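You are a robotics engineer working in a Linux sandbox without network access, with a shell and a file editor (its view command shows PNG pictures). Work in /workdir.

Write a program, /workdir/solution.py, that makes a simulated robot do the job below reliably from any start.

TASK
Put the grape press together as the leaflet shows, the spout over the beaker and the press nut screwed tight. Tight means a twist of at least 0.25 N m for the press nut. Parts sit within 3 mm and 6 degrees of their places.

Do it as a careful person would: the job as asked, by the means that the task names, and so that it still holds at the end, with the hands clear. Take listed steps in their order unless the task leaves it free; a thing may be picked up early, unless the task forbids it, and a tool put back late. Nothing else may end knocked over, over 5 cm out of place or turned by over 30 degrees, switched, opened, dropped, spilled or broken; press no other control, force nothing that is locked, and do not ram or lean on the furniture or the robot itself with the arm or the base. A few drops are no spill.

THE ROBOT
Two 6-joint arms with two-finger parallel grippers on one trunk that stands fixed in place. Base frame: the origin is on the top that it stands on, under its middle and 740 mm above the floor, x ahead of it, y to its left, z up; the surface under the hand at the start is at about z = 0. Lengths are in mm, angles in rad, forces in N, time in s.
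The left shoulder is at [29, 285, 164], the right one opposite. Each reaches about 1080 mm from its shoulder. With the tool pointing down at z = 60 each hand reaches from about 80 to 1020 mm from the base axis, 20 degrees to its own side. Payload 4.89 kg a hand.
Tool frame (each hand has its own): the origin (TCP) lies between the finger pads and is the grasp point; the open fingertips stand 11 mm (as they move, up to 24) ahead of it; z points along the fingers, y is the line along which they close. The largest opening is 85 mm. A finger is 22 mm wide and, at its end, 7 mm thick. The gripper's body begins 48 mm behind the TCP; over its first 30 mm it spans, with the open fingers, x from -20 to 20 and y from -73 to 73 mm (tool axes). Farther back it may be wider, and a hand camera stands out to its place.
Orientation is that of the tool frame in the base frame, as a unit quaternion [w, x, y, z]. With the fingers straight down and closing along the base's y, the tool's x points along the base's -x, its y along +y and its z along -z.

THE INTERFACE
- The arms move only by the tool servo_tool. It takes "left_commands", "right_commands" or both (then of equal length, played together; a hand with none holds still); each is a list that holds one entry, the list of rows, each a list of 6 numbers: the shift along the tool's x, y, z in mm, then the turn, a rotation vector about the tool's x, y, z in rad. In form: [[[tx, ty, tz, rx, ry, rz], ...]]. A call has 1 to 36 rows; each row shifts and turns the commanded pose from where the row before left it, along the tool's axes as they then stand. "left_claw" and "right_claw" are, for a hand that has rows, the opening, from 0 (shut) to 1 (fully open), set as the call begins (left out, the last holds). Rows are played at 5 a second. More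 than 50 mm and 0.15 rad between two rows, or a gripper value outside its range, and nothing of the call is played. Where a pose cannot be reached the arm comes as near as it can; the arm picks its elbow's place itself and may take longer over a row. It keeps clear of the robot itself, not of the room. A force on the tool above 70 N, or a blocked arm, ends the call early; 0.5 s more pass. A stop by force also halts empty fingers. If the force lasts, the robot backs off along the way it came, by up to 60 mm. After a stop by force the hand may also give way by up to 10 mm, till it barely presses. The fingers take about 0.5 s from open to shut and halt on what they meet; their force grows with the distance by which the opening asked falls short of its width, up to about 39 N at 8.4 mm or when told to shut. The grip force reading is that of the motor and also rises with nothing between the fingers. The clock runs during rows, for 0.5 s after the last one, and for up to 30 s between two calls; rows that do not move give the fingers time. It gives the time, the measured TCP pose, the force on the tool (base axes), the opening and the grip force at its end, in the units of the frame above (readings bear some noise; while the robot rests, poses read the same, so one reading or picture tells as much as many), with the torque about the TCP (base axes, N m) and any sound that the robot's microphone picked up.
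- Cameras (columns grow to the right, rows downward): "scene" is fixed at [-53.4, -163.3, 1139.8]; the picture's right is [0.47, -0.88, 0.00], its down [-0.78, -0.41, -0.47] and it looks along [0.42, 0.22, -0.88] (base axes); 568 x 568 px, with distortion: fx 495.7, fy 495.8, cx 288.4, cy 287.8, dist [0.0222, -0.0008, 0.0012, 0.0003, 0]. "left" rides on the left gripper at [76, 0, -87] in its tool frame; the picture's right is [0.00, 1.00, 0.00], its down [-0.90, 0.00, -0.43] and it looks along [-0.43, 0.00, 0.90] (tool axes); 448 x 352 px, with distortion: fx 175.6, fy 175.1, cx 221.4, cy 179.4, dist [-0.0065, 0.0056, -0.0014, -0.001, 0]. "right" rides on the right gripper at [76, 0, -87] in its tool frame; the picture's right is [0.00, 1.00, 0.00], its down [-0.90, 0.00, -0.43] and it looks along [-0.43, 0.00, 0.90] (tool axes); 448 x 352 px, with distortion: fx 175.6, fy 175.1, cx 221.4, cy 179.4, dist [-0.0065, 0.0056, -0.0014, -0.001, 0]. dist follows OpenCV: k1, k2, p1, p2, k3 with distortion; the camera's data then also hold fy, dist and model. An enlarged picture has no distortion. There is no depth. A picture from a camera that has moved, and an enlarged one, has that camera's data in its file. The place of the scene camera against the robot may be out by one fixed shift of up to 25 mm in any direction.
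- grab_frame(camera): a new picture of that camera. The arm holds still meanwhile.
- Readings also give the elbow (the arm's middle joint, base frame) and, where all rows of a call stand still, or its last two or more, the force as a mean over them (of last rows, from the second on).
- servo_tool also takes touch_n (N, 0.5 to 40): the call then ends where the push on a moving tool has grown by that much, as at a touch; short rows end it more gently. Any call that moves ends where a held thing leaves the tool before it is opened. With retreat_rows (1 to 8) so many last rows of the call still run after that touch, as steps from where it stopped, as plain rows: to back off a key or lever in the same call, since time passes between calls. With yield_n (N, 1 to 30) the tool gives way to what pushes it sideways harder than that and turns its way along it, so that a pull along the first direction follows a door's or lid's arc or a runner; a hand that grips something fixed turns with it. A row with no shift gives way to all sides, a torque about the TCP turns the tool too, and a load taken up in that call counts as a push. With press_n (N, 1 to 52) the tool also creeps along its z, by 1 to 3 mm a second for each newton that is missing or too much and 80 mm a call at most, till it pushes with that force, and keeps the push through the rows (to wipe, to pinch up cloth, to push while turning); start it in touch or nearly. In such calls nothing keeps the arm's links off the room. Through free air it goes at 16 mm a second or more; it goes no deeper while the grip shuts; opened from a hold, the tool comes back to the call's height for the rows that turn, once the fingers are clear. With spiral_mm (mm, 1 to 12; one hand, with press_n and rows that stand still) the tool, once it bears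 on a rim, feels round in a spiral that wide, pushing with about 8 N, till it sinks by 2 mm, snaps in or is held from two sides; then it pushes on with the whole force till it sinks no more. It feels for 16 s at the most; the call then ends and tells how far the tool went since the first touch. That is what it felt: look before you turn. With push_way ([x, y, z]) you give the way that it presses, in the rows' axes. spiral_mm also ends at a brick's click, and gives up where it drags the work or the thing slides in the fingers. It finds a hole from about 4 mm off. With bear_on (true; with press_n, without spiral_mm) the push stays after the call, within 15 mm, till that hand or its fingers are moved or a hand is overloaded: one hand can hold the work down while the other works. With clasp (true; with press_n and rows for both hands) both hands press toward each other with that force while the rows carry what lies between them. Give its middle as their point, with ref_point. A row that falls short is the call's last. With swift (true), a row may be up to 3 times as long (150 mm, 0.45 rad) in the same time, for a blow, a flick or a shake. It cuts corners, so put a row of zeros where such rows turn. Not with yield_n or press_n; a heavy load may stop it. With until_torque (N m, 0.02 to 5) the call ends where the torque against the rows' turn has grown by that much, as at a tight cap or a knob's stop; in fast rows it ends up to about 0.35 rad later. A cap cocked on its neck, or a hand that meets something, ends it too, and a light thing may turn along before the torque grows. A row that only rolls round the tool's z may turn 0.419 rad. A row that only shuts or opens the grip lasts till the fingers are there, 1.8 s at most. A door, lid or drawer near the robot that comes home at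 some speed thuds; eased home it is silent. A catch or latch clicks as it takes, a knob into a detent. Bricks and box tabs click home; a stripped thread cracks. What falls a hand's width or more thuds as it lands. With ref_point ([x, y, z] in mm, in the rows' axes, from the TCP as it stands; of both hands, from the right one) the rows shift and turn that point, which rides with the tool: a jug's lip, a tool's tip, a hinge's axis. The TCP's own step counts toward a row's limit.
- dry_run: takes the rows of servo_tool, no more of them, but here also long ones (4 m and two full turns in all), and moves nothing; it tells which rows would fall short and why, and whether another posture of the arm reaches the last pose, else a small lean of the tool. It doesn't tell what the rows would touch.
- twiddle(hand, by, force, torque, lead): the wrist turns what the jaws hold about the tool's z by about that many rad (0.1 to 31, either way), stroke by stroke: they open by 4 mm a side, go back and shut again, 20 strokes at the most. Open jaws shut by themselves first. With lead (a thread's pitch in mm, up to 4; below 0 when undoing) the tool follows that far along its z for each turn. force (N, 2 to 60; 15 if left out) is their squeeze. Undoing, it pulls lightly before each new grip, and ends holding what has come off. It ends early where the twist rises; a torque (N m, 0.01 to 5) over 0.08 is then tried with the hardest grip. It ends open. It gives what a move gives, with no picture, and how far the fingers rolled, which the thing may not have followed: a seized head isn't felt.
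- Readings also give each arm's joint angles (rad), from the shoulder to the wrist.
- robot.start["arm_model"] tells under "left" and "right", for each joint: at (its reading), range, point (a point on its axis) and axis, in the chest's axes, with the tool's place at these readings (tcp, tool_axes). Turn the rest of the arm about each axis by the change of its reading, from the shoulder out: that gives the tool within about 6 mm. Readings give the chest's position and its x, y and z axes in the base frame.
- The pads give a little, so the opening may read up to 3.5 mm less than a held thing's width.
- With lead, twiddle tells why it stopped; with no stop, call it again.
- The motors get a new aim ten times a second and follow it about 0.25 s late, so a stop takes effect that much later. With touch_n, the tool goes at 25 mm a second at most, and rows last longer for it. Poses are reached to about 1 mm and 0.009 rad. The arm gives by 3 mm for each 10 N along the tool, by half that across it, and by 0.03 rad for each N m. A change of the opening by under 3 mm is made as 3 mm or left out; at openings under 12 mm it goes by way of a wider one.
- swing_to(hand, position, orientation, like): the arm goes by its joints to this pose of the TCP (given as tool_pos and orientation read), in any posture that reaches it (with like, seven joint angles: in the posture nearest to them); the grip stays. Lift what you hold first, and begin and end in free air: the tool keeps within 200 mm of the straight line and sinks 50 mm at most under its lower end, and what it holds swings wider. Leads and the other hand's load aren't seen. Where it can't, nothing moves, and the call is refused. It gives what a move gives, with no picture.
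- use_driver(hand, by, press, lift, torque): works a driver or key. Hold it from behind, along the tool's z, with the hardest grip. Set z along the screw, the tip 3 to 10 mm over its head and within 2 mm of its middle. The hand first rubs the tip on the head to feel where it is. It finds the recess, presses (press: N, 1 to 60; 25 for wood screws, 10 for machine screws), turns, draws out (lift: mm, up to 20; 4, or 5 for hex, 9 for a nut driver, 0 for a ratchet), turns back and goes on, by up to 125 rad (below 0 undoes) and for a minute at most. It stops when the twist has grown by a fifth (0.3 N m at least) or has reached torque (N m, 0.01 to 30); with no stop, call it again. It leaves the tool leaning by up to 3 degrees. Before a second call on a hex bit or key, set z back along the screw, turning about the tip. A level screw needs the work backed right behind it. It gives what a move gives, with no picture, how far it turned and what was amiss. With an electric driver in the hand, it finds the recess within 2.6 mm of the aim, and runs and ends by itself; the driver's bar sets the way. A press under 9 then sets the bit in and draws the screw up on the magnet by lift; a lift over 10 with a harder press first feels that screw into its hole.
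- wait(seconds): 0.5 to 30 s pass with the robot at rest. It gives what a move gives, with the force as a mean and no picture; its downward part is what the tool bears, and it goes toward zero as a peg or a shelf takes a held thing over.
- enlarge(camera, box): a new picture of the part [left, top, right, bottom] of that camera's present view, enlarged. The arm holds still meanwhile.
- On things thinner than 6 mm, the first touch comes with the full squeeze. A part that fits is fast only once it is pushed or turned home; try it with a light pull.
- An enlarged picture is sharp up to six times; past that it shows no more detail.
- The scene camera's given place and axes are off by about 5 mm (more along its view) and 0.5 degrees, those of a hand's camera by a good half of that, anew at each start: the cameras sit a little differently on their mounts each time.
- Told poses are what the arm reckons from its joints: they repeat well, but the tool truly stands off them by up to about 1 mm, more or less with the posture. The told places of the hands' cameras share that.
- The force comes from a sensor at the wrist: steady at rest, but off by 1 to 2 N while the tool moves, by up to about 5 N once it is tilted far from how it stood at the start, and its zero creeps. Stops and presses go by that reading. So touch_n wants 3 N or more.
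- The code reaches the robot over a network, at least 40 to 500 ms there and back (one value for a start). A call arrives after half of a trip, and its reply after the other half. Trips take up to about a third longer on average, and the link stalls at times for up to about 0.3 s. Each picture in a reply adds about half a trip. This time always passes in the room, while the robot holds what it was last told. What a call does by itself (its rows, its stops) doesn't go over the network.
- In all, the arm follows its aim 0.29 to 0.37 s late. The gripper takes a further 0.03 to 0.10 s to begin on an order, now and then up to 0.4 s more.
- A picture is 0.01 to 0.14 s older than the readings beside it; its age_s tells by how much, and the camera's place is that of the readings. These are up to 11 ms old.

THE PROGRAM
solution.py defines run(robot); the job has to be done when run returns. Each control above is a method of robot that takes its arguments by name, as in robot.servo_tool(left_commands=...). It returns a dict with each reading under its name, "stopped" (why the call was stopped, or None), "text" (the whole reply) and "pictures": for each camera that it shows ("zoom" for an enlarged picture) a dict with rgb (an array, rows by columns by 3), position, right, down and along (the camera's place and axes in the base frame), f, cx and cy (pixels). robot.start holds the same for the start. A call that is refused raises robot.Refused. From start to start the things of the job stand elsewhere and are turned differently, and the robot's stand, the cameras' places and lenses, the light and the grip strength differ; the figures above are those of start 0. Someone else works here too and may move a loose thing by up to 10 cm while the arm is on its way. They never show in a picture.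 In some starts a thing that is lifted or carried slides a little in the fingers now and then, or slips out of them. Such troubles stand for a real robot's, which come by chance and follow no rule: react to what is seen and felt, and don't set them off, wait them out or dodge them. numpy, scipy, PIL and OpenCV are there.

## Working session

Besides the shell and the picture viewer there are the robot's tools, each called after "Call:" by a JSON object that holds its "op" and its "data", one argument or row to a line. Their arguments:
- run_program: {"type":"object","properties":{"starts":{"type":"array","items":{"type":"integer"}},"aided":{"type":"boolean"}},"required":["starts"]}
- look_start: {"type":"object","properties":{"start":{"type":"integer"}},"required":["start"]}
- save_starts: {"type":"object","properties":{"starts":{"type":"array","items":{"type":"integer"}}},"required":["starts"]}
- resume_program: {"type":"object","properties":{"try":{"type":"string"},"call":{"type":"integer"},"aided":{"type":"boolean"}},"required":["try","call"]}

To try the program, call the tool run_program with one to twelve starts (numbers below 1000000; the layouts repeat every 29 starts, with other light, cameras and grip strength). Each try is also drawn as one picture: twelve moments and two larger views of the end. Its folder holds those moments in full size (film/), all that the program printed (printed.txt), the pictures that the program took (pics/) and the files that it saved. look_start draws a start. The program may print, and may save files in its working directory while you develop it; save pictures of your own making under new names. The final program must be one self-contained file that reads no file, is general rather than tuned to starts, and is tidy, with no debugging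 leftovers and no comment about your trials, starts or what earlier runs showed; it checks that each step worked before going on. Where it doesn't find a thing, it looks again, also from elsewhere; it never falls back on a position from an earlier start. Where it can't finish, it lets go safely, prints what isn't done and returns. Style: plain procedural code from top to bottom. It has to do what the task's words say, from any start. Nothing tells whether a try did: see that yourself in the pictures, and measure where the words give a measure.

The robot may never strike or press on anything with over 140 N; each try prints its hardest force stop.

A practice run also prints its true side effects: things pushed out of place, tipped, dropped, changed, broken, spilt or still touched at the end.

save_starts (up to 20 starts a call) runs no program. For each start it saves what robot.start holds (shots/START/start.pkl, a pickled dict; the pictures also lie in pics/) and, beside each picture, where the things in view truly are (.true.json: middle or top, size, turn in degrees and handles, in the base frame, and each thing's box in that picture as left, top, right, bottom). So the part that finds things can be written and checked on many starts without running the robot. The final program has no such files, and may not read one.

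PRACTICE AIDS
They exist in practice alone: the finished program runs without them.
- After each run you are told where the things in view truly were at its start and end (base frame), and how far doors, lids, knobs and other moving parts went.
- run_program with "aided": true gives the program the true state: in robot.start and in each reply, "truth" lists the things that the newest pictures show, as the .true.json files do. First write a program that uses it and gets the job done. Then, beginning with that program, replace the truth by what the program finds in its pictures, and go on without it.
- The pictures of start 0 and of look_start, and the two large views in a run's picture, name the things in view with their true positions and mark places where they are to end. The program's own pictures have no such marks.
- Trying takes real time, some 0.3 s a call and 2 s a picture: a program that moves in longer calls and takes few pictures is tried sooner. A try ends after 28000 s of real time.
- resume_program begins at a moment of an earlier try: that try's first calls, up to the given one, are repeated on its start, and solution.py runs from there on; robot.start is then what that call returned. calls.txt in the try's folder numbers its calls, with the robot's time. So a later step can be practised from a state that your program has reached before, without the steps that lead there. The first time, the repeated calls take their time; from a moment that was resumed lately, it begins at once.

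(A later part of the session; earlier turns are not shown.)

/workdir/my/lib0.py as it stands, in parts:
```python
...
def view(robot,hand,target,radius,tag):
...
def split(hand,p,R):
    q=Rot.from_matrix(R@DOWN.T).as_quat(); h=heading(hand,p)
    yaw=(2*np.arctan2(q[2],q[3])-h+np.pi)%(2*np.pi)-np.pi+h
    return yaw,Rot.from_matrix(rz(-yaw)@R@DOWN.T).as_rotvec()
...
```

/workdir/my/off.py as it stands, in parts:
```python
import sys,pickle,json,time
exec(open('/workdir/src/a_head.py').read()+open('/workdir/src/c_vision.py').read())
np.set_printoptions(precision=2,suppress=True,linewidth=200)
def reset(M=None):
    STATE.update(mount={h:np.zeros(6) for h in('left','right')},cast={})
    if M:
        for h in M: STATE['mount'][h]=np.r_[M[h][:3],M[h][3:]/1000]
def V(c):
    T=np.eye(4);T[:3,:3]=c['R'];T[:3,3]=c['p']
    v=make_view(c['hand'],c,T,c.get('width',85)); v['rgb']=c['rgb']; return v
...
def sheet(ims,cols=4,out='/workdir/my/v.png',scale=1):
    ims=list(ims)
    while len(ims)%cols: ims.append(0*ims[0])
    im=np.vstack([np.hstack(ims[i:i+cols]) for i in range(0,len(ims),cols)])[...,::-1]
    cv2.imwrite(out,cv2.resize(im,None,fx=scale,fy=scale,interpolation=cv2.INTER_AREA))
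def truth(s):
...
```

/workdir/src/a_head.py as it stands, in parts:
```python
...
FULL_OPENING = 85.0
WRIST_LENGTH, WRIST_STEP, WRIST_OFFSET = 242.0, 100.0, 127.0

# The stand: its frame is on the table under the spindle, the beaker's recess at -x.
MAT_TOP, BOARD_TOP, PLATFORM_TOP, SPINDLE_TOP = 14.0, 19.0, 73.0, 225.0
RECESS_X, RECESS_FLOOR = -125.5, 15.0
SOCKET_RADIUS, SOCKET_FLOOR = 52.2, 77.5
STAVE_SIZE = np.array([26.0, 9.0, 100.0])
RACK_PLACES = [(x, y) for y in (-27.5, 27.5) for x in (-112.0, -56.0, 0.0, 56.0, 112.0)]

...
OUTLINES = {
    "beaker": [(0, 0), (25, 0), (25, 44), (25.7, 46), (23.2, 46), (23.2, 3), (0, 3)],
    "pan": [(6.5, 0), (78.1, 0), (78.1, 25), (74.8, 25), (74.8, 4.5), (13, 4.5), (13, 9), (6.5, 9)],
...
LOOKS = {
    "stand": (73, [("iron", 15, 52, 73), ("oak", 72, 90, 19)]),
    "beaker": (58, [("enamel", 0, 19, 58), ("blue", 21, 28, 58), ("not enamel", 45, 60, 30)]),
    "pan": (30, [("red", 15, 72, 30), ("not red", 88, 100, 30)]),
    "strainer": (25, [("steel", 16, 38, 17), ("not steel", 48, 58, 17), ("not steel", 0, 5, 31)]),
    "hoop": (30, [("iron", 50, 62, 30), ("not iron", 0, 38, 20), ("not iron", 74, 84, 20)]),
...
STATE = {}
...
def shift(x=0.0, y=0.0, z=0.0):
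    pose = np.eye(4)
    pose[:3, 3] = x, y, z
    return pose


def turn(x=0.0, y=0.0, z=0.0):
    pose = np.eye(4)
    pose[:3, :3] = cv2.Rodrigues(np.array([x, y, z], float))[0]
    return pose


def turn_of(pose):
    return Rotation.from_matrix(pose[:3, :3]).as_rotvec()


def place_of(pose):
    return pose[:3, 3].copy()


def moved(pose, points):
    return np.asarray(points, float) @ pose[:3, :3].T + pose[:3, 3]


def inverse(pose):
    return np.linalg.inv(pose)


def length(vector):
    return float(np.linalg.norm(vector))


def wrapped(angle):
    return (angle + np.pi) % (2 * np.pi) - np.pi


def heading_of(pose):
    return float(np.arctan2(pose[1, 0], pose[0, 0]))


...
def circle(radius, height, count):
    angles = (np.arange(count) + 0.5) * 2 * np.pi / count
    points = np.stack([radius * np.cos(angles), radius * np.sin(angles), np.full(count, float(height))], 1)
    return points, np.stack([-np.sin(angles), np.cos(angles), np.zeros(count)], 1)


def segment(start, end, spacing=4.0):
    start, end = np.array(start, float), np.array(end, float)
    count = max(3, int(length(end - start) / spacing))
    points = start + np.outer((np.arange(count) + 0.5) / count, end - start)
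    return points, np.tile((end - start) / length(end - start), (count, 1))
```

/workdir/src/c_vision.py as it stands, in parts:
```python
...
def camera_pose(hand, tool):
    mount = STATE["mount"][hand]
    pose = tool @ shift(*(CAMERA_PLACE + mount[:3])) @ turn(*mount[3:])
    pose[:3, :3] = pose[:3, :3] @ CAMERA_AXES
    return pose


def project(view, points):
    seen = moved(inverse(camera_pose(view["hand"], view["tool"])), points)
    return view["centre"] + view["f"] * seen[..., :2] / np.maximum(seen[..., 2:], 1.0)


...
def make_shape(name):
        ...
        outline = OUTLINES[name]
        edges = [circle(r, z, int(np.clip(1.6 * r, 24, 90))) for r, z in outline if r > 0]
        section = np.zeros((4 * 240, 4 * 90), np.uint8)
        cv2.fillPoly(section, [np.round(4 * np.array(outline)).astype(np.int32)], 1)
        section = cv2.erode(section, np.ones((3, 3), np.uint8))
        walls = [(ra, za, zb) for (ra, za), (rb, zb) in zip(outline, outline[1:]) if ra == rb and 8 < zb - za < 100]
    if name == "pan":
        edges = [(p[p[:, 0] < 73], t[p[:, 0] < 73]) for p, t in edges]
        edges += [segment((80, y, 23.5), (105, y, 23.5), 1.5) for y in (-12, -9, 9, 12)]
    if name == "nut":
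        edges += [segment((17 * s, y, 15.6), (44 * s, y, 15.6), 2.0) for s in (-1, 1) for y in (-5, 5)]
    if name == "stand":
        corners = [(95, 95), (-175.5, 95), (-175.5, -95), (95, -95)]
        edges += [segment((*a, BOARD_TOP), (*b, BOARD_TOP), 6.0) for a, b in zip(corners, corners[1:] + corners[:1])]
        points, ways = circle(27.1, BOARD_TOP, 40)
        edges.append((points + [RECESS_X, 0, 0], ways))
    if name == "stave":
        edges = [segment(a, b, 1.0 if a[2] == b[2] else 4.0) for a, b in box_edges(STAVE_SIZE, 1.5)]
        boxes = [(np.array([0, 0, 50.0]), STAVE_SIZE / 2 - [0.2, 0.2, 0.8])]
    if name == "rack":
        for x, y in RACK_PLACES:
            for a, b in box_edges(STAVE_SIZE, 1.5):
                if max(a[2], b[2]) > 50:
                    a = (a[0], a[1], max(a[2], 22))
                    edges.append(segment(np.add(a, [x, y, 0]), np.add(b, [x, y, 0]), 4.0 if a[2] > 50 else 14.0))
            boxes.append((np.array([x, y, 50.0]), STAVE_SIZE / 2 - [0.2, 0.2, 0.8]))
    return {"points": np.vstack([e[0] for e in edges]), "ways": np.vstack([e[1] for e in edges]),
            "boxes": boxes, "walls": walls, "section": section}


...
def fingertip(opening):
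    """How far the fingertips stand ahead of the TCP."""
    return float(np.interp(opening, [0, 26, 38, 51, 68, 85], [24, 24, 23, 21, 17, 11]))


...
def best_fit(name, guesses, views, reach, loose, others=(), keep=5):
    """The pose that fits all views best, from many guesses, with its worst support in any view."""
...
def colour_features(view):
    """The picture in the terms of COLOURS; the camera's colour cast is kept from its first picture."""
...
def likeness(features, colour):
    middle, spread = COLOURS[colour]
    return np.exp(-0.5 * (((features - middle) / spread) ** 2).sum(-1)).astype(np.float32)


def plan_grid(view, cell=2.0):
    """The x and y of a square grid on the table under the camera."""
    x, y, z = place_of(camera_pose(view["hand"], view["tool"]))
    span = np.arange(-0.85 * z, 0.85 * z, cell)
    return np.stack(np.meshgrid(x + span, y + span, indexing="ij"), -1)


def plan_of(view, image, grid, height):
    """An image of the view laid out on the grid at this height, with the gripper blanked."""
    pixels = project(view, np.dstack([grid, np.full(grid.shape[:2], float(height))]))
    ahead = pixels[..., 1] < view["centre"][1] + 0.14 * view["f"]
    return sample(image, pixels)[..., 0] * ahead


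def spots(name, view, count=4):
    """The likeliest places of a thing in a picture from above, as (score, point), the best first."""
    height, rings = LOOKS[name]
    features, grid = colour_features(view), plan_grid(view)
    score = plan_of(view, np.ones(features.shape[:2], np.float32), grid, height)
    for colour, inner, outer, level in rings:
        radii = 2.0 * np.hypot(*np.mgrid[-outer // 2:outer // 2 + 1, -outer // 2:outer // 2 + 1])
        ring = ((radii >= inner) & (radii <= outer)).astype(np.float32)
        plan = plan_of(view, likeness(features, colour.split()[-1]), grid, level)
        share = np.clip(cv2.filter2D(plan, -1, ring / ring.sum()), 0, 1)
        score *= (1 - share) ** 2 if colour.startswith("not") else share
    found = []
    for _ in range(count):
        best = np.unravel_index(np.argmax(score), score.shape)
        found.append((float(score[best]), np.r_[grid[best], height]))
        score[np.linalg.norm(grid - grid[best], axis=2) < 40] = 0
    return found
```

Call:
{"op": "run_program", "data": {
  "starts": [0]
}}

```text
start 0: the program ran to its end; ended at 24 s after 110 calls; force stops 0; side effects: none; picture: runs/011_start0/film.png
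truly, at the start (base frame, mm): press stand middle [350.0, 70.0, 112.0], turned -90.0 degrees; juice pan middle [403.0, 500.0, 27.0], turned 178.0 degrees; top hoop middle [210.0, 463.0, 22.0], turned -22.0 degrees; enamel beaker middle [454.0, 240.0, 38.0], turned -94.0 degrees; thrust washer middle [229.0, 323.0, 25.0], turned -94.0 degrees; stave middle [453.0, -102.0, 64.0], turned -90.0 degrees; stave middle [453.0, -158.0, 64.0], turned -90.0 degrees; stave middle [454.0, -214.0, 64.0], turned -90.0 degrees; stave middle [454.0, -270.0, 64.0], turned -90.0 degrees; stave middle [454.0, -326.0, 64.0], turned -90.0 degrees; stave middle [508.0, -101.0, 64.0], turned -90.0 degrees; stave middle [508.0, -157.0, 64.0], turned -90.0 degrees; stave middle [509.0, -213.0, 64.0], turned -90.0 degrees; stave middle [509.0, -269.0, 64.0], turned -90.0 degrees; stave middle [509.0, -325.0, 64.0], turned -90.0 degrees; strainer disc middle [358.0, -129.0, 23.0], turned -90.0 degrees
truly, at the end (base frame, mm): press stand middle [350.0, 70.0, 112.0], turned -90.0 degrees; juice pan middle [403.0, 500.0, 27.0], turned 178.0 degrees; top hoop middle [210.0, 463.0, 22.0], turned -22.0 degrees; enamel beaker middle [454.0, 240.0, 38.0], turned -94.0 degrees; thrust washer middle [229.0, 323.0, 25.0], turned -94.0 degrees; stave middle [453.0, -102.0, 64.0], turned -90.0 degrees; stave middle [453.0, -158.0, 64.0], turned -90.0 degrees; stave middle [454.0, -214.0, 64.0], turned -90.0 degrees; stave middle [454.0, -270.0, 64.0], turned -90.0 degrees; stave middle [454.0, -326.0, 64.0], turned -90.0 degrees; stave middle [508.0, -101.0, 64.0], turned -90.0 degrees; stave middle [508.0, -157.0, 64.0], turned -90.0 degrees; stave middle [509.0, -213.0, 64.0], turned -90.0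 degrees; stave middle [509.0, -269.0, 64.0], turned -90.0 degrees; stave middle [509.0, -325.0, 64.0], turned -90.0 degrees; strainer disc middle [358.0, -129.0, 23.0], turned -90.0 degrees
```

```bash
cd /workdir && cat $(ls -d runs/* | tail -1)/out.txt
```

```text
450,400 h0.3: ok ok ok ok ok ok ok ok ok 
300,380 h0.4: 30b 30b 30b 30b 30b 30b 30b 30b 30b 
265,463 h0.9: 60b 60b 60b 60b 120b 80b 60b 60b 60b 
229,323 h0.2: 80b 120b 120b 100b 120b 120b 120b 120b 60b 
240,316 h0.1: 60b 60b 60b 60b 120b 100b 60b 60b 60b 
185,350 h0.6: 360b 360b 360b 360b 360b 360b 360b 360b 300b 
210,520 h1.4: 120b 150b 150b 120b 150b 120b 150b 150b 120b 
185,581 h1.6: 60b 60b 100b 60b 120b 100b 80b 60b 60b 
230,581 h1.3: 40b 35b 35b 40b 40b 40b 35b 35b 40b 
136,-295 h-0.0: 200b 250b 250b 200b 200b 250b 250b 250b 200b 
200,-300 h-0.1: 120b 200b 200b 120b 150b 120b 200b 200b 120b 
230,-420 h-0.8: 300b 300b 300b 300b 300b 300b 300b 300b 300b 
```

```bash
cd /workdir && cat > my/t14.py <<'E'
exec(open('my/off.py').read())
for s in range(29):
    th=truth(s); o=f'{s:2d} '
    for n in ('press stand','top hoop','thrust washer','juice pan','enamel beaker','strainer disc','pressing plate','spacer block','press nut'):
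        seen=set()
        for t in th.get(n,[]):
            c=tuple(t['centre'][:2])
            if c in seen: continue
            seen.add(c); r=min(np.hypot(c[0]-60,c[1]-420),np.hypot(c[0]-60,c[1]+420))
            o+=f"{n.split()[-1][:2]}({c[0]:.0f},{c[1]:.0f})"+(f'r{r:.0f} ' if r<260 else ' ')
    print(o)
E
python3 my/t14.py
```

```text
 0 st(350,70) ho(210,463)r156 wa(229,323)r195 pa(403,500) be(454,240) di(358,-129) 
 1 st(350,70) ho(204,467)r151 wa(244,304)r218 pa(434,394) be(496,220) di(365,-130) 
 2 st(347,87) ho(247,486)r198 wa(247,336)r205 pa(442,414) be(495,274) di(358,-138) pl(311,-350) 
 3 st(350,70) ho(258,498)r213 wa(253,298)r228 wa(253,299)r228 pa(445,383) be(444,219) di(345,-125) pl(364,-263) 
 4 st(355,90) ho(229,472)r177 wa(252,342)r207 pa(444,427) be(480,268) di(338,-131) 
 5 st(300,-5) ho(227,365)r176 wa(240,226) pa(423,330) be(497,119) di(353,-227) pl(291,-469)r236 bl(210,-276)r208 
 6 st(391,134) ho(220,524)r191 wa(248,376)r193 wa(248,377)r193 pa(440,462) be(498,280) be(497,280) di(345,-75) pl(348,-301) 
 7 st(350,70) ho(233,495)r189 wa(246,299)r222 pa(447,414) be(479,242) di(341,-130) 
 8 st(339,83) ho(234,480)r184 wa(232,324)r197 pa(421,416) be(462,258) di(345,-133) 
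 9 st(326,31) wa(202,290)r193 pa(395,372) be(455,194) di(300,-183) pl(312,-417)r252 bl(199,-227)r238 
10 st(335,75) ho(215,449)r158 wa(246,324)r209 pa(426,434) be(536,79) di(362,-136) 
11 st(282,134) pa(383,553) be(437,310) di(295,-75) pl(273,-309)r240 bl(136,-295)r146 
12 st(339,72) ho(215,470)r163 wa(247,324)r210 pa(431,425) be(497,237) di(332,-127) 
13 st(343,74) ho(213,503)r174 wa(255,314)r222 pa(442,409) be(468,257) di(369,-127) 
14 st(357,71) ho(206,430)r146 wa(235,312)r206 pa(421,409) be(493,246) di(312,-116) 
15 st(350,70) ho(225,508)r187 wa(250,310)r220 pa(440,400) be(431,214) di(371,-138) 
16 st(350,70) ho(239,513)r202 wa(250,310)r220 pa(442,411) be(503,252) di(334,-131) 
17 st(310,125) ho(216,526)r189 wa(203,362)r154 pa(392,454) be(406,296) di(295,-75) 
18 st(337,83) ho(226,471)r174 wa(238,323)r203 pa(430,409) be(457,248) di(311,-131) 
19 st(226,75) ho(219,478)r169 wa(250,310)r220 pa(440,400) be(480,242) di(345,-125) 
20 st(350,70) ho(247,510)r208 pa(430,402) be(464,242) di(339,-137) pl(320,-393) 
21 st(367,74) ho(249,434)r190 wa(236,319)r203 pa(423,415) be(466,234) di(345,-125) 
22 st(350,70) wa(239,308)r211 pa(419,415) be(434,237) di(219,-111) pl(376,-311) 
23 st(348,27) wa(237,260)r239 pa(426,404) be(449,208) di(210,-179) pl(363,-191) 
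24 st(350,70) ho(216,472)r164 wa(240,307)r213 pa(434,387) be(437,253) di(310,-126) 
25 st(350,-30) ho(193,316)r169 wa(245,204) pa(422,317) be(499,143) di(345,-225) 
26 st(350,70) ho(218,508)r181 wa(250,310)r220 pa(440,400) be(437,230) di(341,-128) 
27 st(350,70) ho(209,435)r150 wa(243,294)r222 pa(432,388) be(434,227) di(345,-125) 
28 st(275,118) ho(228,534)r203 wa(248,356)r199 pa(439,445) be(460,293) di(345,-75) 
```

```bash
cd /workdir
cat > my/t15.py <<'E'
exec(open('my/off.py').read())
L=pickle.load(open('runs/008_start0/log.pkl','rb'))
reset({'right':np.array([-0.5,-1.07,0.32,-1.9,-1.8,-1])})
def ray(i,u,v):
    w=V(L[i]); c=camera_pose('right',w['tool']); d=c[:3,:3]@np.r_[(np.array([u,v])-w['centre'])/w['f'],1]; return c[:3,3],d/d[2]
for i,pts in ((76,((224,126),(224,222))),(77,((130,93),(130,209),(130,293),(130,184),(224,22),(224,232)))):
    for u,v in pts:
        o,d=ray(i,u,v); print(i,u,v,[(z,(o+d*(z-o[2]))[0].round(1)) for z in (14,30,34,38,42)])
ims=[]
for s in (1,5,9,11):
    A=pickle.load(open(f'runs/009_start{s}/log.pkl','rb')); ims.append(A[2]['rgb'])
sheet(ims,2,scale=1.5)
E
python3 my/t15.py
```

```text
76 224 126 [(14, np.float64(441.5)), (30, np.float64(442.2)), (34, np.float64(442.4)), (38, np.float64(442.6)), (42, np.float64(442.8))]
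76 224 222 [(14, np.float64(466.4)), (30, np.float64(465.7)), (34, np.float64(465.5)), (38, np.float64(465.3)), (42, np.float64(465.2))]
77 130 93 [(14, np.float64(472.3)), (30, np.float64(466.2)), (34, np.float64(464.7)), (38, np.float64(463.1)), (42, np.float64(461.6))]
77 130 209 [(14, np.float64(505.6)), (30, np.float64(497.4)), (34, np.float64(495.3)), (38, np.float64(493.3)), (42, np.float64(491.3))]
77 130 293 [(14, np.float64(532.6)), (30, np.float64(522.7)), (34, np.float64(520.2)), (38, np.float64(517.8)), (42, np.float64(515.3))]
77 130 184 [(14, np.float64(498.0)), (30, np.float64(490.3)), (34, np.float64(488.4)), (38, np.float64(486.5)), (42, np.float64(484.5))]
77 224 22 [(14, np.float64(454.0)), (30, np.float64(449.0)), (34, np.float64(447.8)), (38, np.float64(446.5)), (42, np.float64(445.3))]
77 224 232 [(14, np.float64(512.8)), (30, np.float64(504.2)), (34, np.float64(502.0)), (38, np.float64(499.8)), (42, np.float64(497.7))]
```

View /workdir/my/v.png

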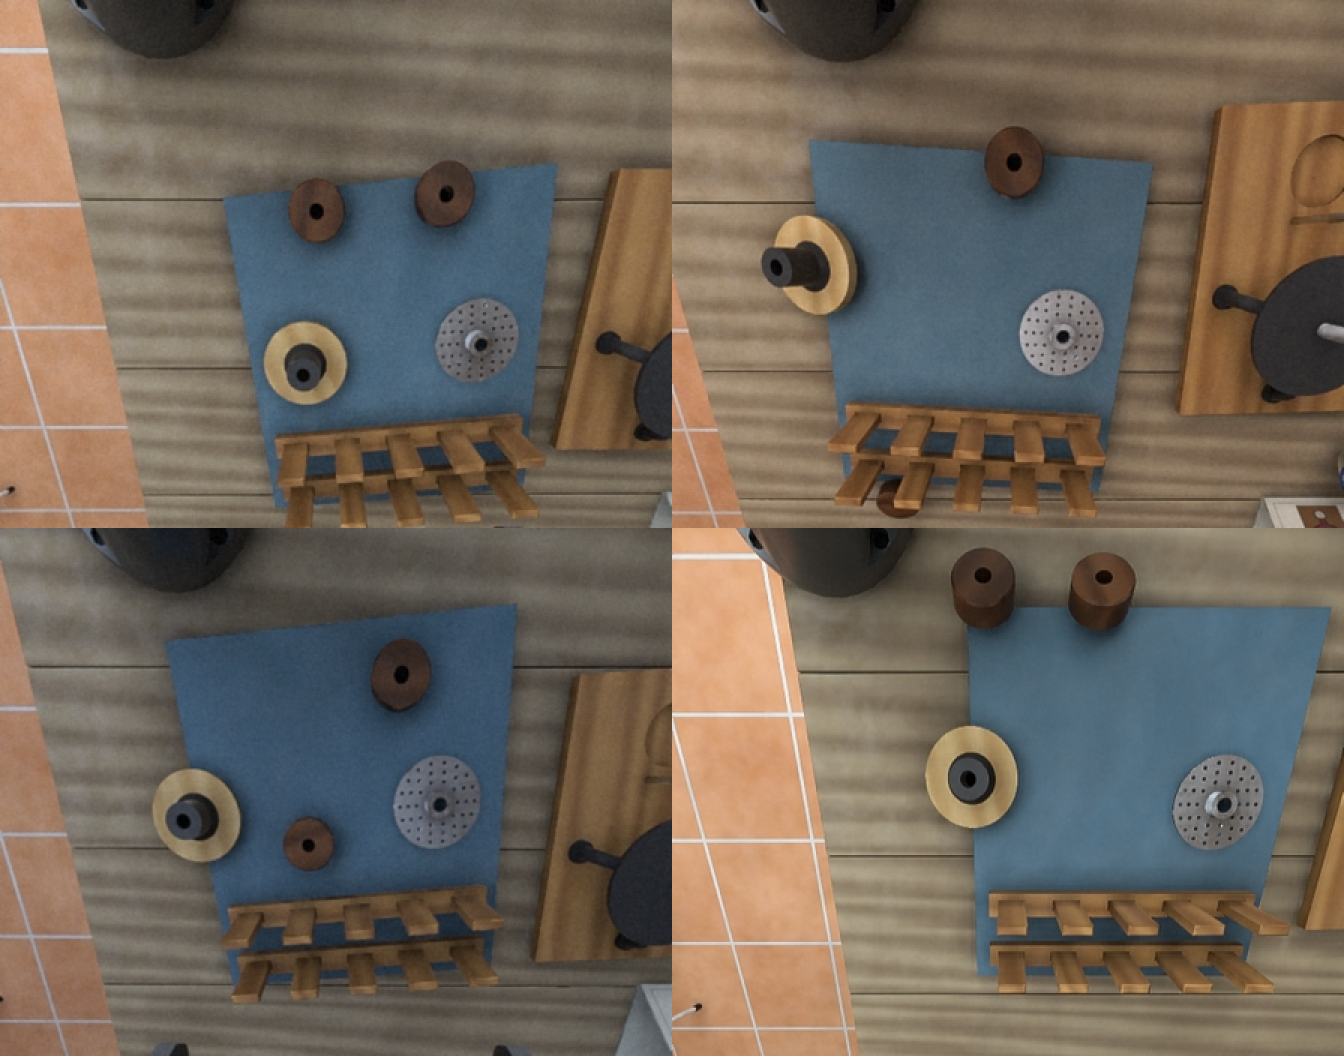

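```bash
cd /workdir && cat > src/b_motion.py <<'E'
# ---------------------------------------------------------------- the arms

def tool_pose(hand):
    w, x, y, z = STATE["reply"][hand + "_orientation"]
    pose = shift(*STATE["reply"][hand + "_tool_pos"])
    pose[:3, :3] = Rotation.from_quat([x, y, z, w]).as_matrix()
    return pose


def opening_of(hand):
    return float(STATE["reply"][hand + "_gripper_width"])


def force_on(hand):
    return np.array(STATE["reply"][hand + "_wrist_force"], float)


def other_hand(hand):
    return "right" if hand == "left" else "left"


def side_of(hand):
    return 1.0 if hand == "left" else -1.0


def wrist_of(hand, place, pointing):
    """The middle of the wrist, the axis of its second joint, the end of the forearm and the arm's heading."""
    middle = place - WRIST_LENGTH * pointing
    offset = (middle - STATE["shoulder"][hand])[:2]
    heading = np.arctan2(offset[1], offset[0]) + side_of(hand) * np.arcsin(min(1.0, WRIST_OFFSET / length(offset)))
    across = np.array([-np.sin(heading), np.cos(heading), 0.0])
    axis = unit(np.cross(pointing, across))
    return middle, axis, middle - WRIST_STEP * axis + side_of(hand) * WRIST_OFFSET * across, heading


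def roll_of(hand, pose):
    """The angle of the last joint at this pose of the tool."""
    axis = wrist_of(hand, place_of(pose), pose[:3, 2])[1]
    return float(np.arctan2(-pose[:3, 0] @ np.cross(pose[:3, 2], axis), -pose[:3, 0] @ axis))


def tool_at(hand, place, pointing=(0.0, 0.0, -1.0), roll=0.0):
    pose, z = shift(*place), unit(pointing)
    axis = wrist_of(hand, place_of(pose), z)[1]
    x = -np.cos(roll) * axis - np.sin(roll) * np.cross(z, axis)
    pose[:3, :3] = np.stack([x, np.cross(z, x), z], 1)
    return pose


def strain(hand, pose):
    """0 where the arm is at ease; about 1 and more near its ends or folded up against itself."""
    _, _, forearm, heading = wrist_of(hand, place_of(pose), pose[:3, 2])
    span = forearm - STATE["shoulder"][hand]
    out = span[:2] @ [np.cos(heading), np.sin(heading)]
    return max(0.0, (230 - length(span)) / 60, (length(span) - 760) / 45, (110 - out) / 70,
               (abs(roll_of(hand, pose)) - 2.5) / 0.35)


def rows_through(hand, poses, step, swing=0.13):
    """Rows that lead from where the tool is through these poses, the last joint keeping within its range."""
    rows, here = [], tool_pose(hand)
    for there in poses:
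        (place, pointing, roll), (new_place, new_pointing, new_roll) = (
            (place_of(pose), pose[:3, 2], roll_of(hand, pose)) for pose in (here, there))
        count = max(1, int(np.ceil(max(length(new_place - place) / step, abs(new_roll - roll) / swing))))
        while True:
            path = [here] + [tool_at(hand, place + s * (new_place - place), pointing + s * (new_pointing - pointing),
                                     roll + s * (new_roll - roll)) for s in np.arange(1, count + 1) / count]
            steps = [inverse(before) @ after for before, after in zip(path, path[1:])]
            if max(length(turn_of(each)) for each in steps) <= 1.1 * swing or count > 200:
                break
            count += 1 + count // 8
        rows += [[float(value) for value in (*place_of(each), *turn_of(each))] for each in steps]
        here = there
    return rows


def play(hand, rows, opening=None, **options):
    """Plays rows; tells why they were stopped, or None."""
    if opening is not None:
        options[hand + "_claw"] = float(np.clip(opening / FULL_OPENING, 0, 1))
    for first in range(0, len(rows), 36):
        STATE["reply"] = STATE["robot"].servo_tool(**{hand + "_commands": [rows[first:first + 36]]}, **options)
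        if STATE["reply"]["stopped"]:
            break
    return STATE["reply"]["stopped"]


def go(hand, *poses, step=40.0, opening=None):
    """Moves through free air."""
    stopped = play(hand, rows_through(hand, poses, step) + [STILL], opening)
    if stopped or length(place_of(tool_pose(hand)) - place_of(poses[-1])) > 8:
        raise RuntimeError(f"the {hand} hand did not get there ({stopped or 'out of reach'})")


def settle(hand, pose):
    """Moves to a pose close by, and corrects what is left over."""
    for _ in range(4):
        miss = inverse(tool_pose(hand)) @ pose
        if length(place_of(miss)) < 0.4 and length(turn_of(miss)) < 0.005:
            break
        go(hand, pose, step=15.0)


def feel(hand, pose, step, force):
    """Moves slowly toward a pose; tells whether something was touched on the way."""
    return play(hand, rows_through(hand, [pose], step), touch_n=force) is not None


def set_opening(hand, opening):
    play(hand, [STILL], opening)


def in_reach(hand, poses):
    try:
        reply = STATE["robot"].dry_run(**{hand + "_commands": [rows_through(hand, poses, 400.0, 0.8)]})
    except STATE["robot"].Refused:
        return False
    return "short" not in reply["text"]


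# ---------------------------------------------------------------- keeping clear

def box_points(low, high):
    spans = [np.linspace(a, b, 2 + int((b - a) / 16)) for a, b in zip(low, high)]
    return np.stack(np.meshgrid(*spans), -1).reshape(-1, 3)


def gripper_points(opening):
    """Points that fill the gripper and its camera, in the tool frame."""
    half, tip = opening / 2, fingertip(opening)
    finger = np.vstack([box_points((-11, half, -20), (11, half + 13, tip - 6)),
                        box_points((-11, half, tip - 1), (11, half + 7, tip)),
                        box_points((-19, half, -45), (19, min(73, half + 33), -22))])
    return np.vstack([finger, finger * [1, -1, 1], box_points((-20, -68, -80), (20, 68, -48)),
                      box_points((-55, -17, -118), (-30, 17, -80)), box_points((62, -24, -115), (97, 24, -82)),
                      *[circle(40, z, 10)[0] for z in (-100, -130, -160)]])


def gap(points, columns):
    """The least distance between points and upright columns (x, y, radius, top)."""
    columns = np.array(columns, float).reshape(-1, 4)
    beside = np.linalg.norm(points[:, None, :2] - columns[:, :2], axis=2) - columns[:, 2]
    return float(np.maximum(beside, points[:, 2:] - columns[:, 3]).min(initial=200.0))


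def clearance(hand, pose, points, columns):
    middle, axis, forearm, _ = wrist_of(hand, place_of(pose), pose[:3, 2])
    wrist = np.array([middle, middle - WRIST_STEP * axis, forearm])
    return min(gap(moved(pose, points), columns), gap(wrist, columns) - 70)


def stand_columns(hand):
    columns = [(0, 0, 7, SPINDLE_TOP + 3), (0, 0, 61, PLATFORM_TOP), (-88, 17, 4, 94), (-88, -17, 4, 94),
               (0, 0, 115, BOARD_TOP), (-90, 0, 115, BOARD_TOP)]
    built = {"beaker": (RECESS_X, 0, 27, 63), "pan": (0, 0, 108, 99), "stave": (0, 0, 65, 183),
             "nut": (0, 0, 62, 250)}
    columns += [built[name] for name, _ in STATE["fitted"] if name in built]
    return [(*moved(STATE["stand"][hand], [x, y, 0])[:2], radius, top) for x, y, radius, top in set(columns)]


def loose_columns(without=None):
    """The parts that lie about and the rack, but for whatever stands at this point."""
    columns = list(STATE["loose"])
    if STATE["rack"] is not None:
        columns += [(*moved(STATE["rack"], [x, y, 0])[:2], 30, RACK_TOP) for x, y in RACK_PLACES]
        columns += [(*place_of(stave)[:2], 14, MAT_TOP + STAVE_SIZE[2]) for stave in STATE["staves"]]
    return [column for column in columns if without is None or length(np.array(column[:2]) - without[:2]) > 22]


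def route(hand, start, end, hang):
    """Poses that lead over the things on the table; hang is how far hand and load reach below the TCP."""
    begin, finish = place_of(start), place_of(end)
    shares = np.linspace(0, 1, 2 + int(length((finish - begin)[:2]) / 25))
    line = begin + np.outer(shares, finish - begin)
    columns = np.array(stand_columns(hand) + loose_columns() if hand in STATE["stand"] else [(0, 0, 2000, 280)])
    near = np.linalg.norm(line[:, None, :2] - columns[:, :2], axis=2) < columns[:, 2] + 125
    tops = np.maximum((near * columns[:, 3]).max(1), np.where(line[:, 0] > WORK_DEPTH, UNKNOWN_TOP, 80.0))
    heights = tops + hang + 20
    heights[0], heights[-1] = max(heights[0], begin[2]), max(heights[-1], finish[2])
    hull = []
    for index in range(len(line)):
        while len(hull) > 1 and heights[hull[-1]] <= np.interp(shares[hull[-1]], shares[[hull[-2], index]],
                                                               heights[[hull[-2], index]]) + 1:
            hull.pop()
        hull.append(index)
    rolls = roll_of(hand, start), roll_of(hand, end)
    return [tool_at(hand, (*line[i, :2], heights[i]), start[:3, 2] + shares[i] * (end[:3, 2] - start[:3, 2]),
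                    rolls[0] + shares[i] * (rolls[1] - rolls[0])) for i in hull] + [end]


def travel(hand, end, hang=30.0, opening=None):
    """Goes up, across and down, with a halt before and after the way across."""
    poses = route(hand, tool_pose(hand), end, hang)
    for leg in (poses[:1], poses[1:-1], poses[-1:]):
        if len(leg) > 1 or np.abs(leg[0] - tool_pose(hand))[:3].dot([300, 300, 300, 1]).max() > 4:
            go(hand, *leg, opening=opening)


def park(hand):
    place = (PARK[0], side_of(hand) * PARK[1], PARK[2])
    if length(place_of(tool_pose(hand)) - place) > 10:
        travel(hand, tool_at(hand, place), opening=FULL_OPENING)


E
python3 - <<'E'
import re
s=open('/workdir/src/a_head.py').read()
s=s.replace("""WRIST_LENGTH, WRIST_STEP, WRIST_OFFSET = 242.0, 100.0, 127.0
""","""WRIST_LENGTH, WRIST_STEP, WRIST_OFFSET = 242.0, 100.0, 127.0
STILL = [0.0] * 6
PARK = (600.0, 340.0, 440.0)
VIEW_HEIGHT = 295.0

# Beyond this x stand the leaflet and other things, which are taken to be this high.
WORK_DEPTH, UNKNOWN_TOP = 440.0, 235.0
""")
s=s.replace("""RACK_PLACES =""","""RACK_TOP = 32.0
RACK_PLACES =""")
s=s.replace('''def wrapped(angle):''','''def unit(vector):
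    return np.asarray(vector, float) / length(vector)


def wrapped(angle):''')
s=s.replace('''"beaker": [(0, 0), (25, 0), (25, 44), (25.7, 46), (23.2, 46), (23.2, 3), (0, 3)],''','''"beaker": [(0, 0), (25, 0), (25, 44), (26.2, 45.5), (23.2, 46), (23.2, 3), (0, 3)],''')
open('/workdir/src/a_head.py','w').write(s.rstrip()+'\n\n\n')
s=open('/workdir/src/c_vision.py').read()
s=s.replace("""        edges += [segment((80, y, 23.5), (105, y, 23.5), 1.5) for y in (-12, -9, 9, 12)]
""","""        edges += [segment((80, y, 23.5), (105, y, 23.5), 2.0) for y in (-12, -9, 9, 12)]
        ends = [segment((r, y, 19.5), (r + 2.5, y, 19.5)) for r in (44.4, 57.5) for y in (-8, 8)]
        edges += [(moved(turn(z=angle), p), moved(turn(z=angle), t)) for angle in SOCKET_ANGLES for p, t in ends]
""")
s=s.replace("""                    a = (a[0], a[1], max(a[2], 22))""","""                    a = (a[0], a[1], max(a[2], RACK_TOP - MAT_TOP))""")
s=s.replace("""            boxes.append((np.array([x, y, 50.0]), STAVE_SIZE / 2 - [0.2, 0.2, 0.8]))
""","""            boxes.append((np.array([x, y, 50.0]), STAVE_SIZE / 2 - [0.2, 0.2, 0.8]))
        edges += [segment((-135, y, RACK_TOP - MAT_TOP), (135, y, RACK_TOP - MAT_TOP), 8.0) for y in (-39, -16, 16, 39)]
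""")
s=s.rstrip()+'''


def rack_guesses(view):
    """Poses of the rack near the long strip of oak that a picture from above shows."""
    grid = plan_grid(view, 5.0)
    plan = plan_of(view, likeness(colour_features(view), "oak"), grid, 55.0)
    x, y = 5.0 * np.mgrid[-36:37, -36:37]
    best = []
    for angle in np.radians(np.arange(0, 180, 5)):
        along, across = np.abs(x * np.cos(angle) + y * np.sin(angle)), np.abs(y * np.cos(angle) - x * np.sin(angle))
        strip = (along < 140) & (across < 42)
        border = (along < 165) & (across < 85) & ((along > 145) | (across > 60))
        score = cv2.filter2D(plan, -1, strip / strip.sum() - 2 * border / border.sum(), borderType=cv2.BORDER_CONSTANT)
        best.append((score.max(), angle, grid[np.unravel_index(np.argmax(score), score.shape)]))
    _, angle, place = max(best, key=lambda each: each[0])
    return [shift(*place, MAT_TOP) @ turn(z=angle + twist) for twist in np.radians(np.arange(-8, 9, 2))]


'''
open('/workdir/src/c_vision.py','w').write(s)
s=open('/workdir/src/a_head.py').read()
s=s.replace("STAVE_SIZE =","SOCKET_ANGLES = np.radians(np.arange(0, 360, 36))\nSTAVE_SIZE =")
open('/workdir/src/a_head.py','w').write(s)
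E
cat > my/t16.py <<'E'
exec(open('my/off.py').read())
for s in range(1,13):
    A=[V(c) for c in pickle.load(open(f'runs/009_start{s}/log.pkl','rb'))]; reset(); t=time.time()
    colour_features(A[1]); G=rack_guesses(A[2])
    p,su=best_fit('rack',G,[A[2]],35,[15,15,1,.002,.002,.1],keep=3)
    T=np.array([x['centre'] for x in truth(s)['stave']])
    print(s,place_of(G[4]),np.degrees(heading_of(G[4])).round(),place_of(p),np.degrees(heading_of(p)).round(1),round(su,2),(T.max(0)+T.min(0))/2,truth(s)['stave'][0]['yaw'],round(time.time()-t,1))
E
python3 my/t16.py
```

```text
1 [345.41 -14.19  14.  ] 10.0 [330.92  -5.66  13.87] 2.4 0.21 [ 494.5 -204.    64. ] -85.0 0.5
2 [345.12  -9.08  14.  ] 10.0 [353.13  30.67  14.11] 3.8 0.29 [ 449. -235.   64.] -100.0 0.4
3 [341.14 -13.06  14.  ] 10.0 [309.19   1.9   13.95] -0.3 0.27 [ 467.5 -210.    64. ] -90.0 0.4
4 [360.69   1.29  14.  ] 15.0 [336.07 -34.56  14.15] 7.0 0.29 [ 470.  -199.5   64. ] -83.0 0.5
5 [300.19 -64.7   14.  ] 0.0 [307.05 -61.81  13.47] 1.9 0.19 [ 471.  -318.5   64. ] -93.0 0.5
6 [ 471.76 -152.74   14.  ] 90.0 [ 463.01 -161.95   16.33] 89.8 0.72 [ 467.5 -160.    64. ] -90.0 0.6
7 [335.29 -13.51  14.  ] 10.0 [311.2    2.89  14.  ] 0.1 0.28 [ 473.5 -199.5   64. ] -83.0 0.4
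8 [339.82 -14.13  14.  ] 15.0 [343.02 -37.01  13.75] 5.2 0.21 [ 467. -219.   64.] -90.0 0.5
9 [329.54 -38.46  14.  ] 5.0 [292.46 -84.17  13.78] 4.7 0.25 [ 430. -258.   64.] -85.0 0.6
10 [340.59 -13.91  14.  ] 15.0 [324.98  17.88  14.28] 10.4 0.23 [ 485.5 -219.5   64. ] -89.0 0.4
11 [ 420.22 -158.43   14.  ] 90.0 [ 420.98 -162.71   15.09] 90.0 0.72 [ 417.5 -160.    64. ] -90.0 0.5
12 [334.85 -13.72  14.  ] 15.0 [323.64  14.08  13.68] 2.8 0.22 [ 457. -208.   64.] -88.0 0.4
```

```bash
cd /workdir && python3 - <<'E'
s=open('/workdir/src/c_vision.py').read()
s=s.replace('''def spots(name, view, count=4):
    """The likeliest places of a thing in a picture from above, as (score, point), the best first."""
    height, rings = LOOKS[name]
    features, grid = colour_features(view), plan_grid(view)
    score = plan_of(view, np.ones(features.shape[:2], np.float32), grid, height)
''','''def all_but(view, bodies):
    """A mask of the picture that is 0 over these convex bodies, each given by points."""
    mask = np.ones(view["image"].shape[:2], np.float32)
    for points in bodies:
        cv2.fillConvexPoly(mask, cv2.convexHull(np.clip(project(view, points), -9999, 9999).astype(np.int32)), 0.0)
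    return mask


def spots(name, view, bodies=(), count=3):
    """The likeliest places of a thing in a picture from above, as (score, point), the best first."""
    height, rings = LOOKS[name]
    features, grid = colour_features(view), plan_grid(view)
    score = plan_of(view, all_but(view, bodies), grid, height)
''')
s=s.replace('''def rack_guesses(view):''','''def rack_guesses(view, bodies):''')
s=s.replace('''likeness(colour_features(view), "oak"), grid, 55.0)''','''likeness(colour_features(view), "oak") * all_but(view, bodies), grid, 55.0)''')
open('/workdir/src/c_vision.py','w').write(s)
E
cat > my/t16.py <<'E'
exec(open('my/off.py').read())
for s in range(1,13):
    A=[V(c) for c in pickle.load(open(f'runs/009_start{s}/log.pkl','rb'))]; reset(); t=time.time()
    colour_features(A[1]); 
    x,y,_=spots('stand',A[0])[0][1]
    st,su0=best_fit('stand',[shift(x,y,0)@turn(z=a) for a in np.radians(np.arange(0,360,6))],[A[0]],12,[10,10,3,.002,.002,.1],keep=3)
    G=rack_guesses(A[2],[moved(st,[(x,y,19) for x in (-185,105) for y in (-105,105)])])
    p,su=best_fit('rack',G,[A[2]],35,[15,15,1,.002,.002,.1],keep=3)
    T=np.array([x['centre'] for x in truth(s)['stave']]); ts=truth(s)['press stand'][0]
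    print(s,place_of(st)[:2].round(),np.degrees(heading_of(st)).round(1),ts['yaw']+90,round(su0,2),'|',place_of(G[4])[:2].round(),np.degrees(heading_of(G[4])).round(),place_of(p).round(),np.degrees(heading_of(p)).round(1),round(su,2),(T.max(0)+T.min(0))[:2]/2,truth(s)['stave'][0]['yaw']+180,round(time.time()-t,1))
E
python3 my/t16.py
```

```text
1 [389.  73.] 0.3 0.0 0.88 | [ 490. -199.] 90.0 [ 490. -208.   12.] 95.1 0.68 [ 494.5 -204. ] 95.0 1.0
2 [390.  84.] -2.1 -2.0 0.9 | [ 450. -229.] 80.0 [ 445. -238.   17.] 79.7 0.74 [ 449. -235.] 80.0 1.0
3 [388.  69.] 0.1 0.0 0.89 | [ 471. -208.] 90.0 [ 465. -215.   12.] 89.8 0.74 [ 467.5 -210. ] 90.0 1.1
4 [392.  90.] 0.1 0.0 0.88 | [ 476. -189.] 95.0 [ 467. -202.   15.] 97.0 0.75 [ 470.  -199.5] 97.0 1.0
5 [341.  -2.] 2.0 2.0 0.92 | [ 480. -325.] 90.0 [ 471. -317.   15.] 86.9 0.74 [ 471.  -318.5] 87.0 1.1
6 [430. 136.] 1.5 1.0 0.89 | [ 472. -148.] 90.0 [ 463. -162.   16.] 89.8 0.72 [ 467.5 -160. ] 90.0 1.0
7 [389.  71.] 0.1 0.0 0.91 | [ 480. -189.] 95.0 [ 475. -203.   13.] 97.2 0.76 [ 473.5 -199.5] 97.0 1.1
8 [383.  79.] -6.9 -7.0 0.91 | [ 480. -214.] 90.0 [ 471. -220.   15.] 90.1 0.73 [ 467. -219.] 90.0 1.1
9 [366.  35.] 2.7 3.0 0.9 | [ 425. -253.] 95.0 [ 425. -255.   10.] 94.7 0.64 [ 430. -258.] 95.0 1.1
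10 [375.  80.] 5.6 6.0 0.88 | [ 491. -209.] 90.0 [ 482. -219.   13.] 90.7 0.67 [ 485.5 -219.5] 91.0 1.0
11 [324. 133.] 1.1 1.0 0.9 | [ 425. -148.] 90.0 [ 421. -163.   15.] 90.0 0.72 [ 417.5 -160. ] 90.0 1.0
12 [380.  67.] -3.2 -3.0 0.88 | [ 460. -199.] 90.0 [ 455. -207.   13.] 91.9 0.74 [ 457. -208.] 92.0 1.1
```

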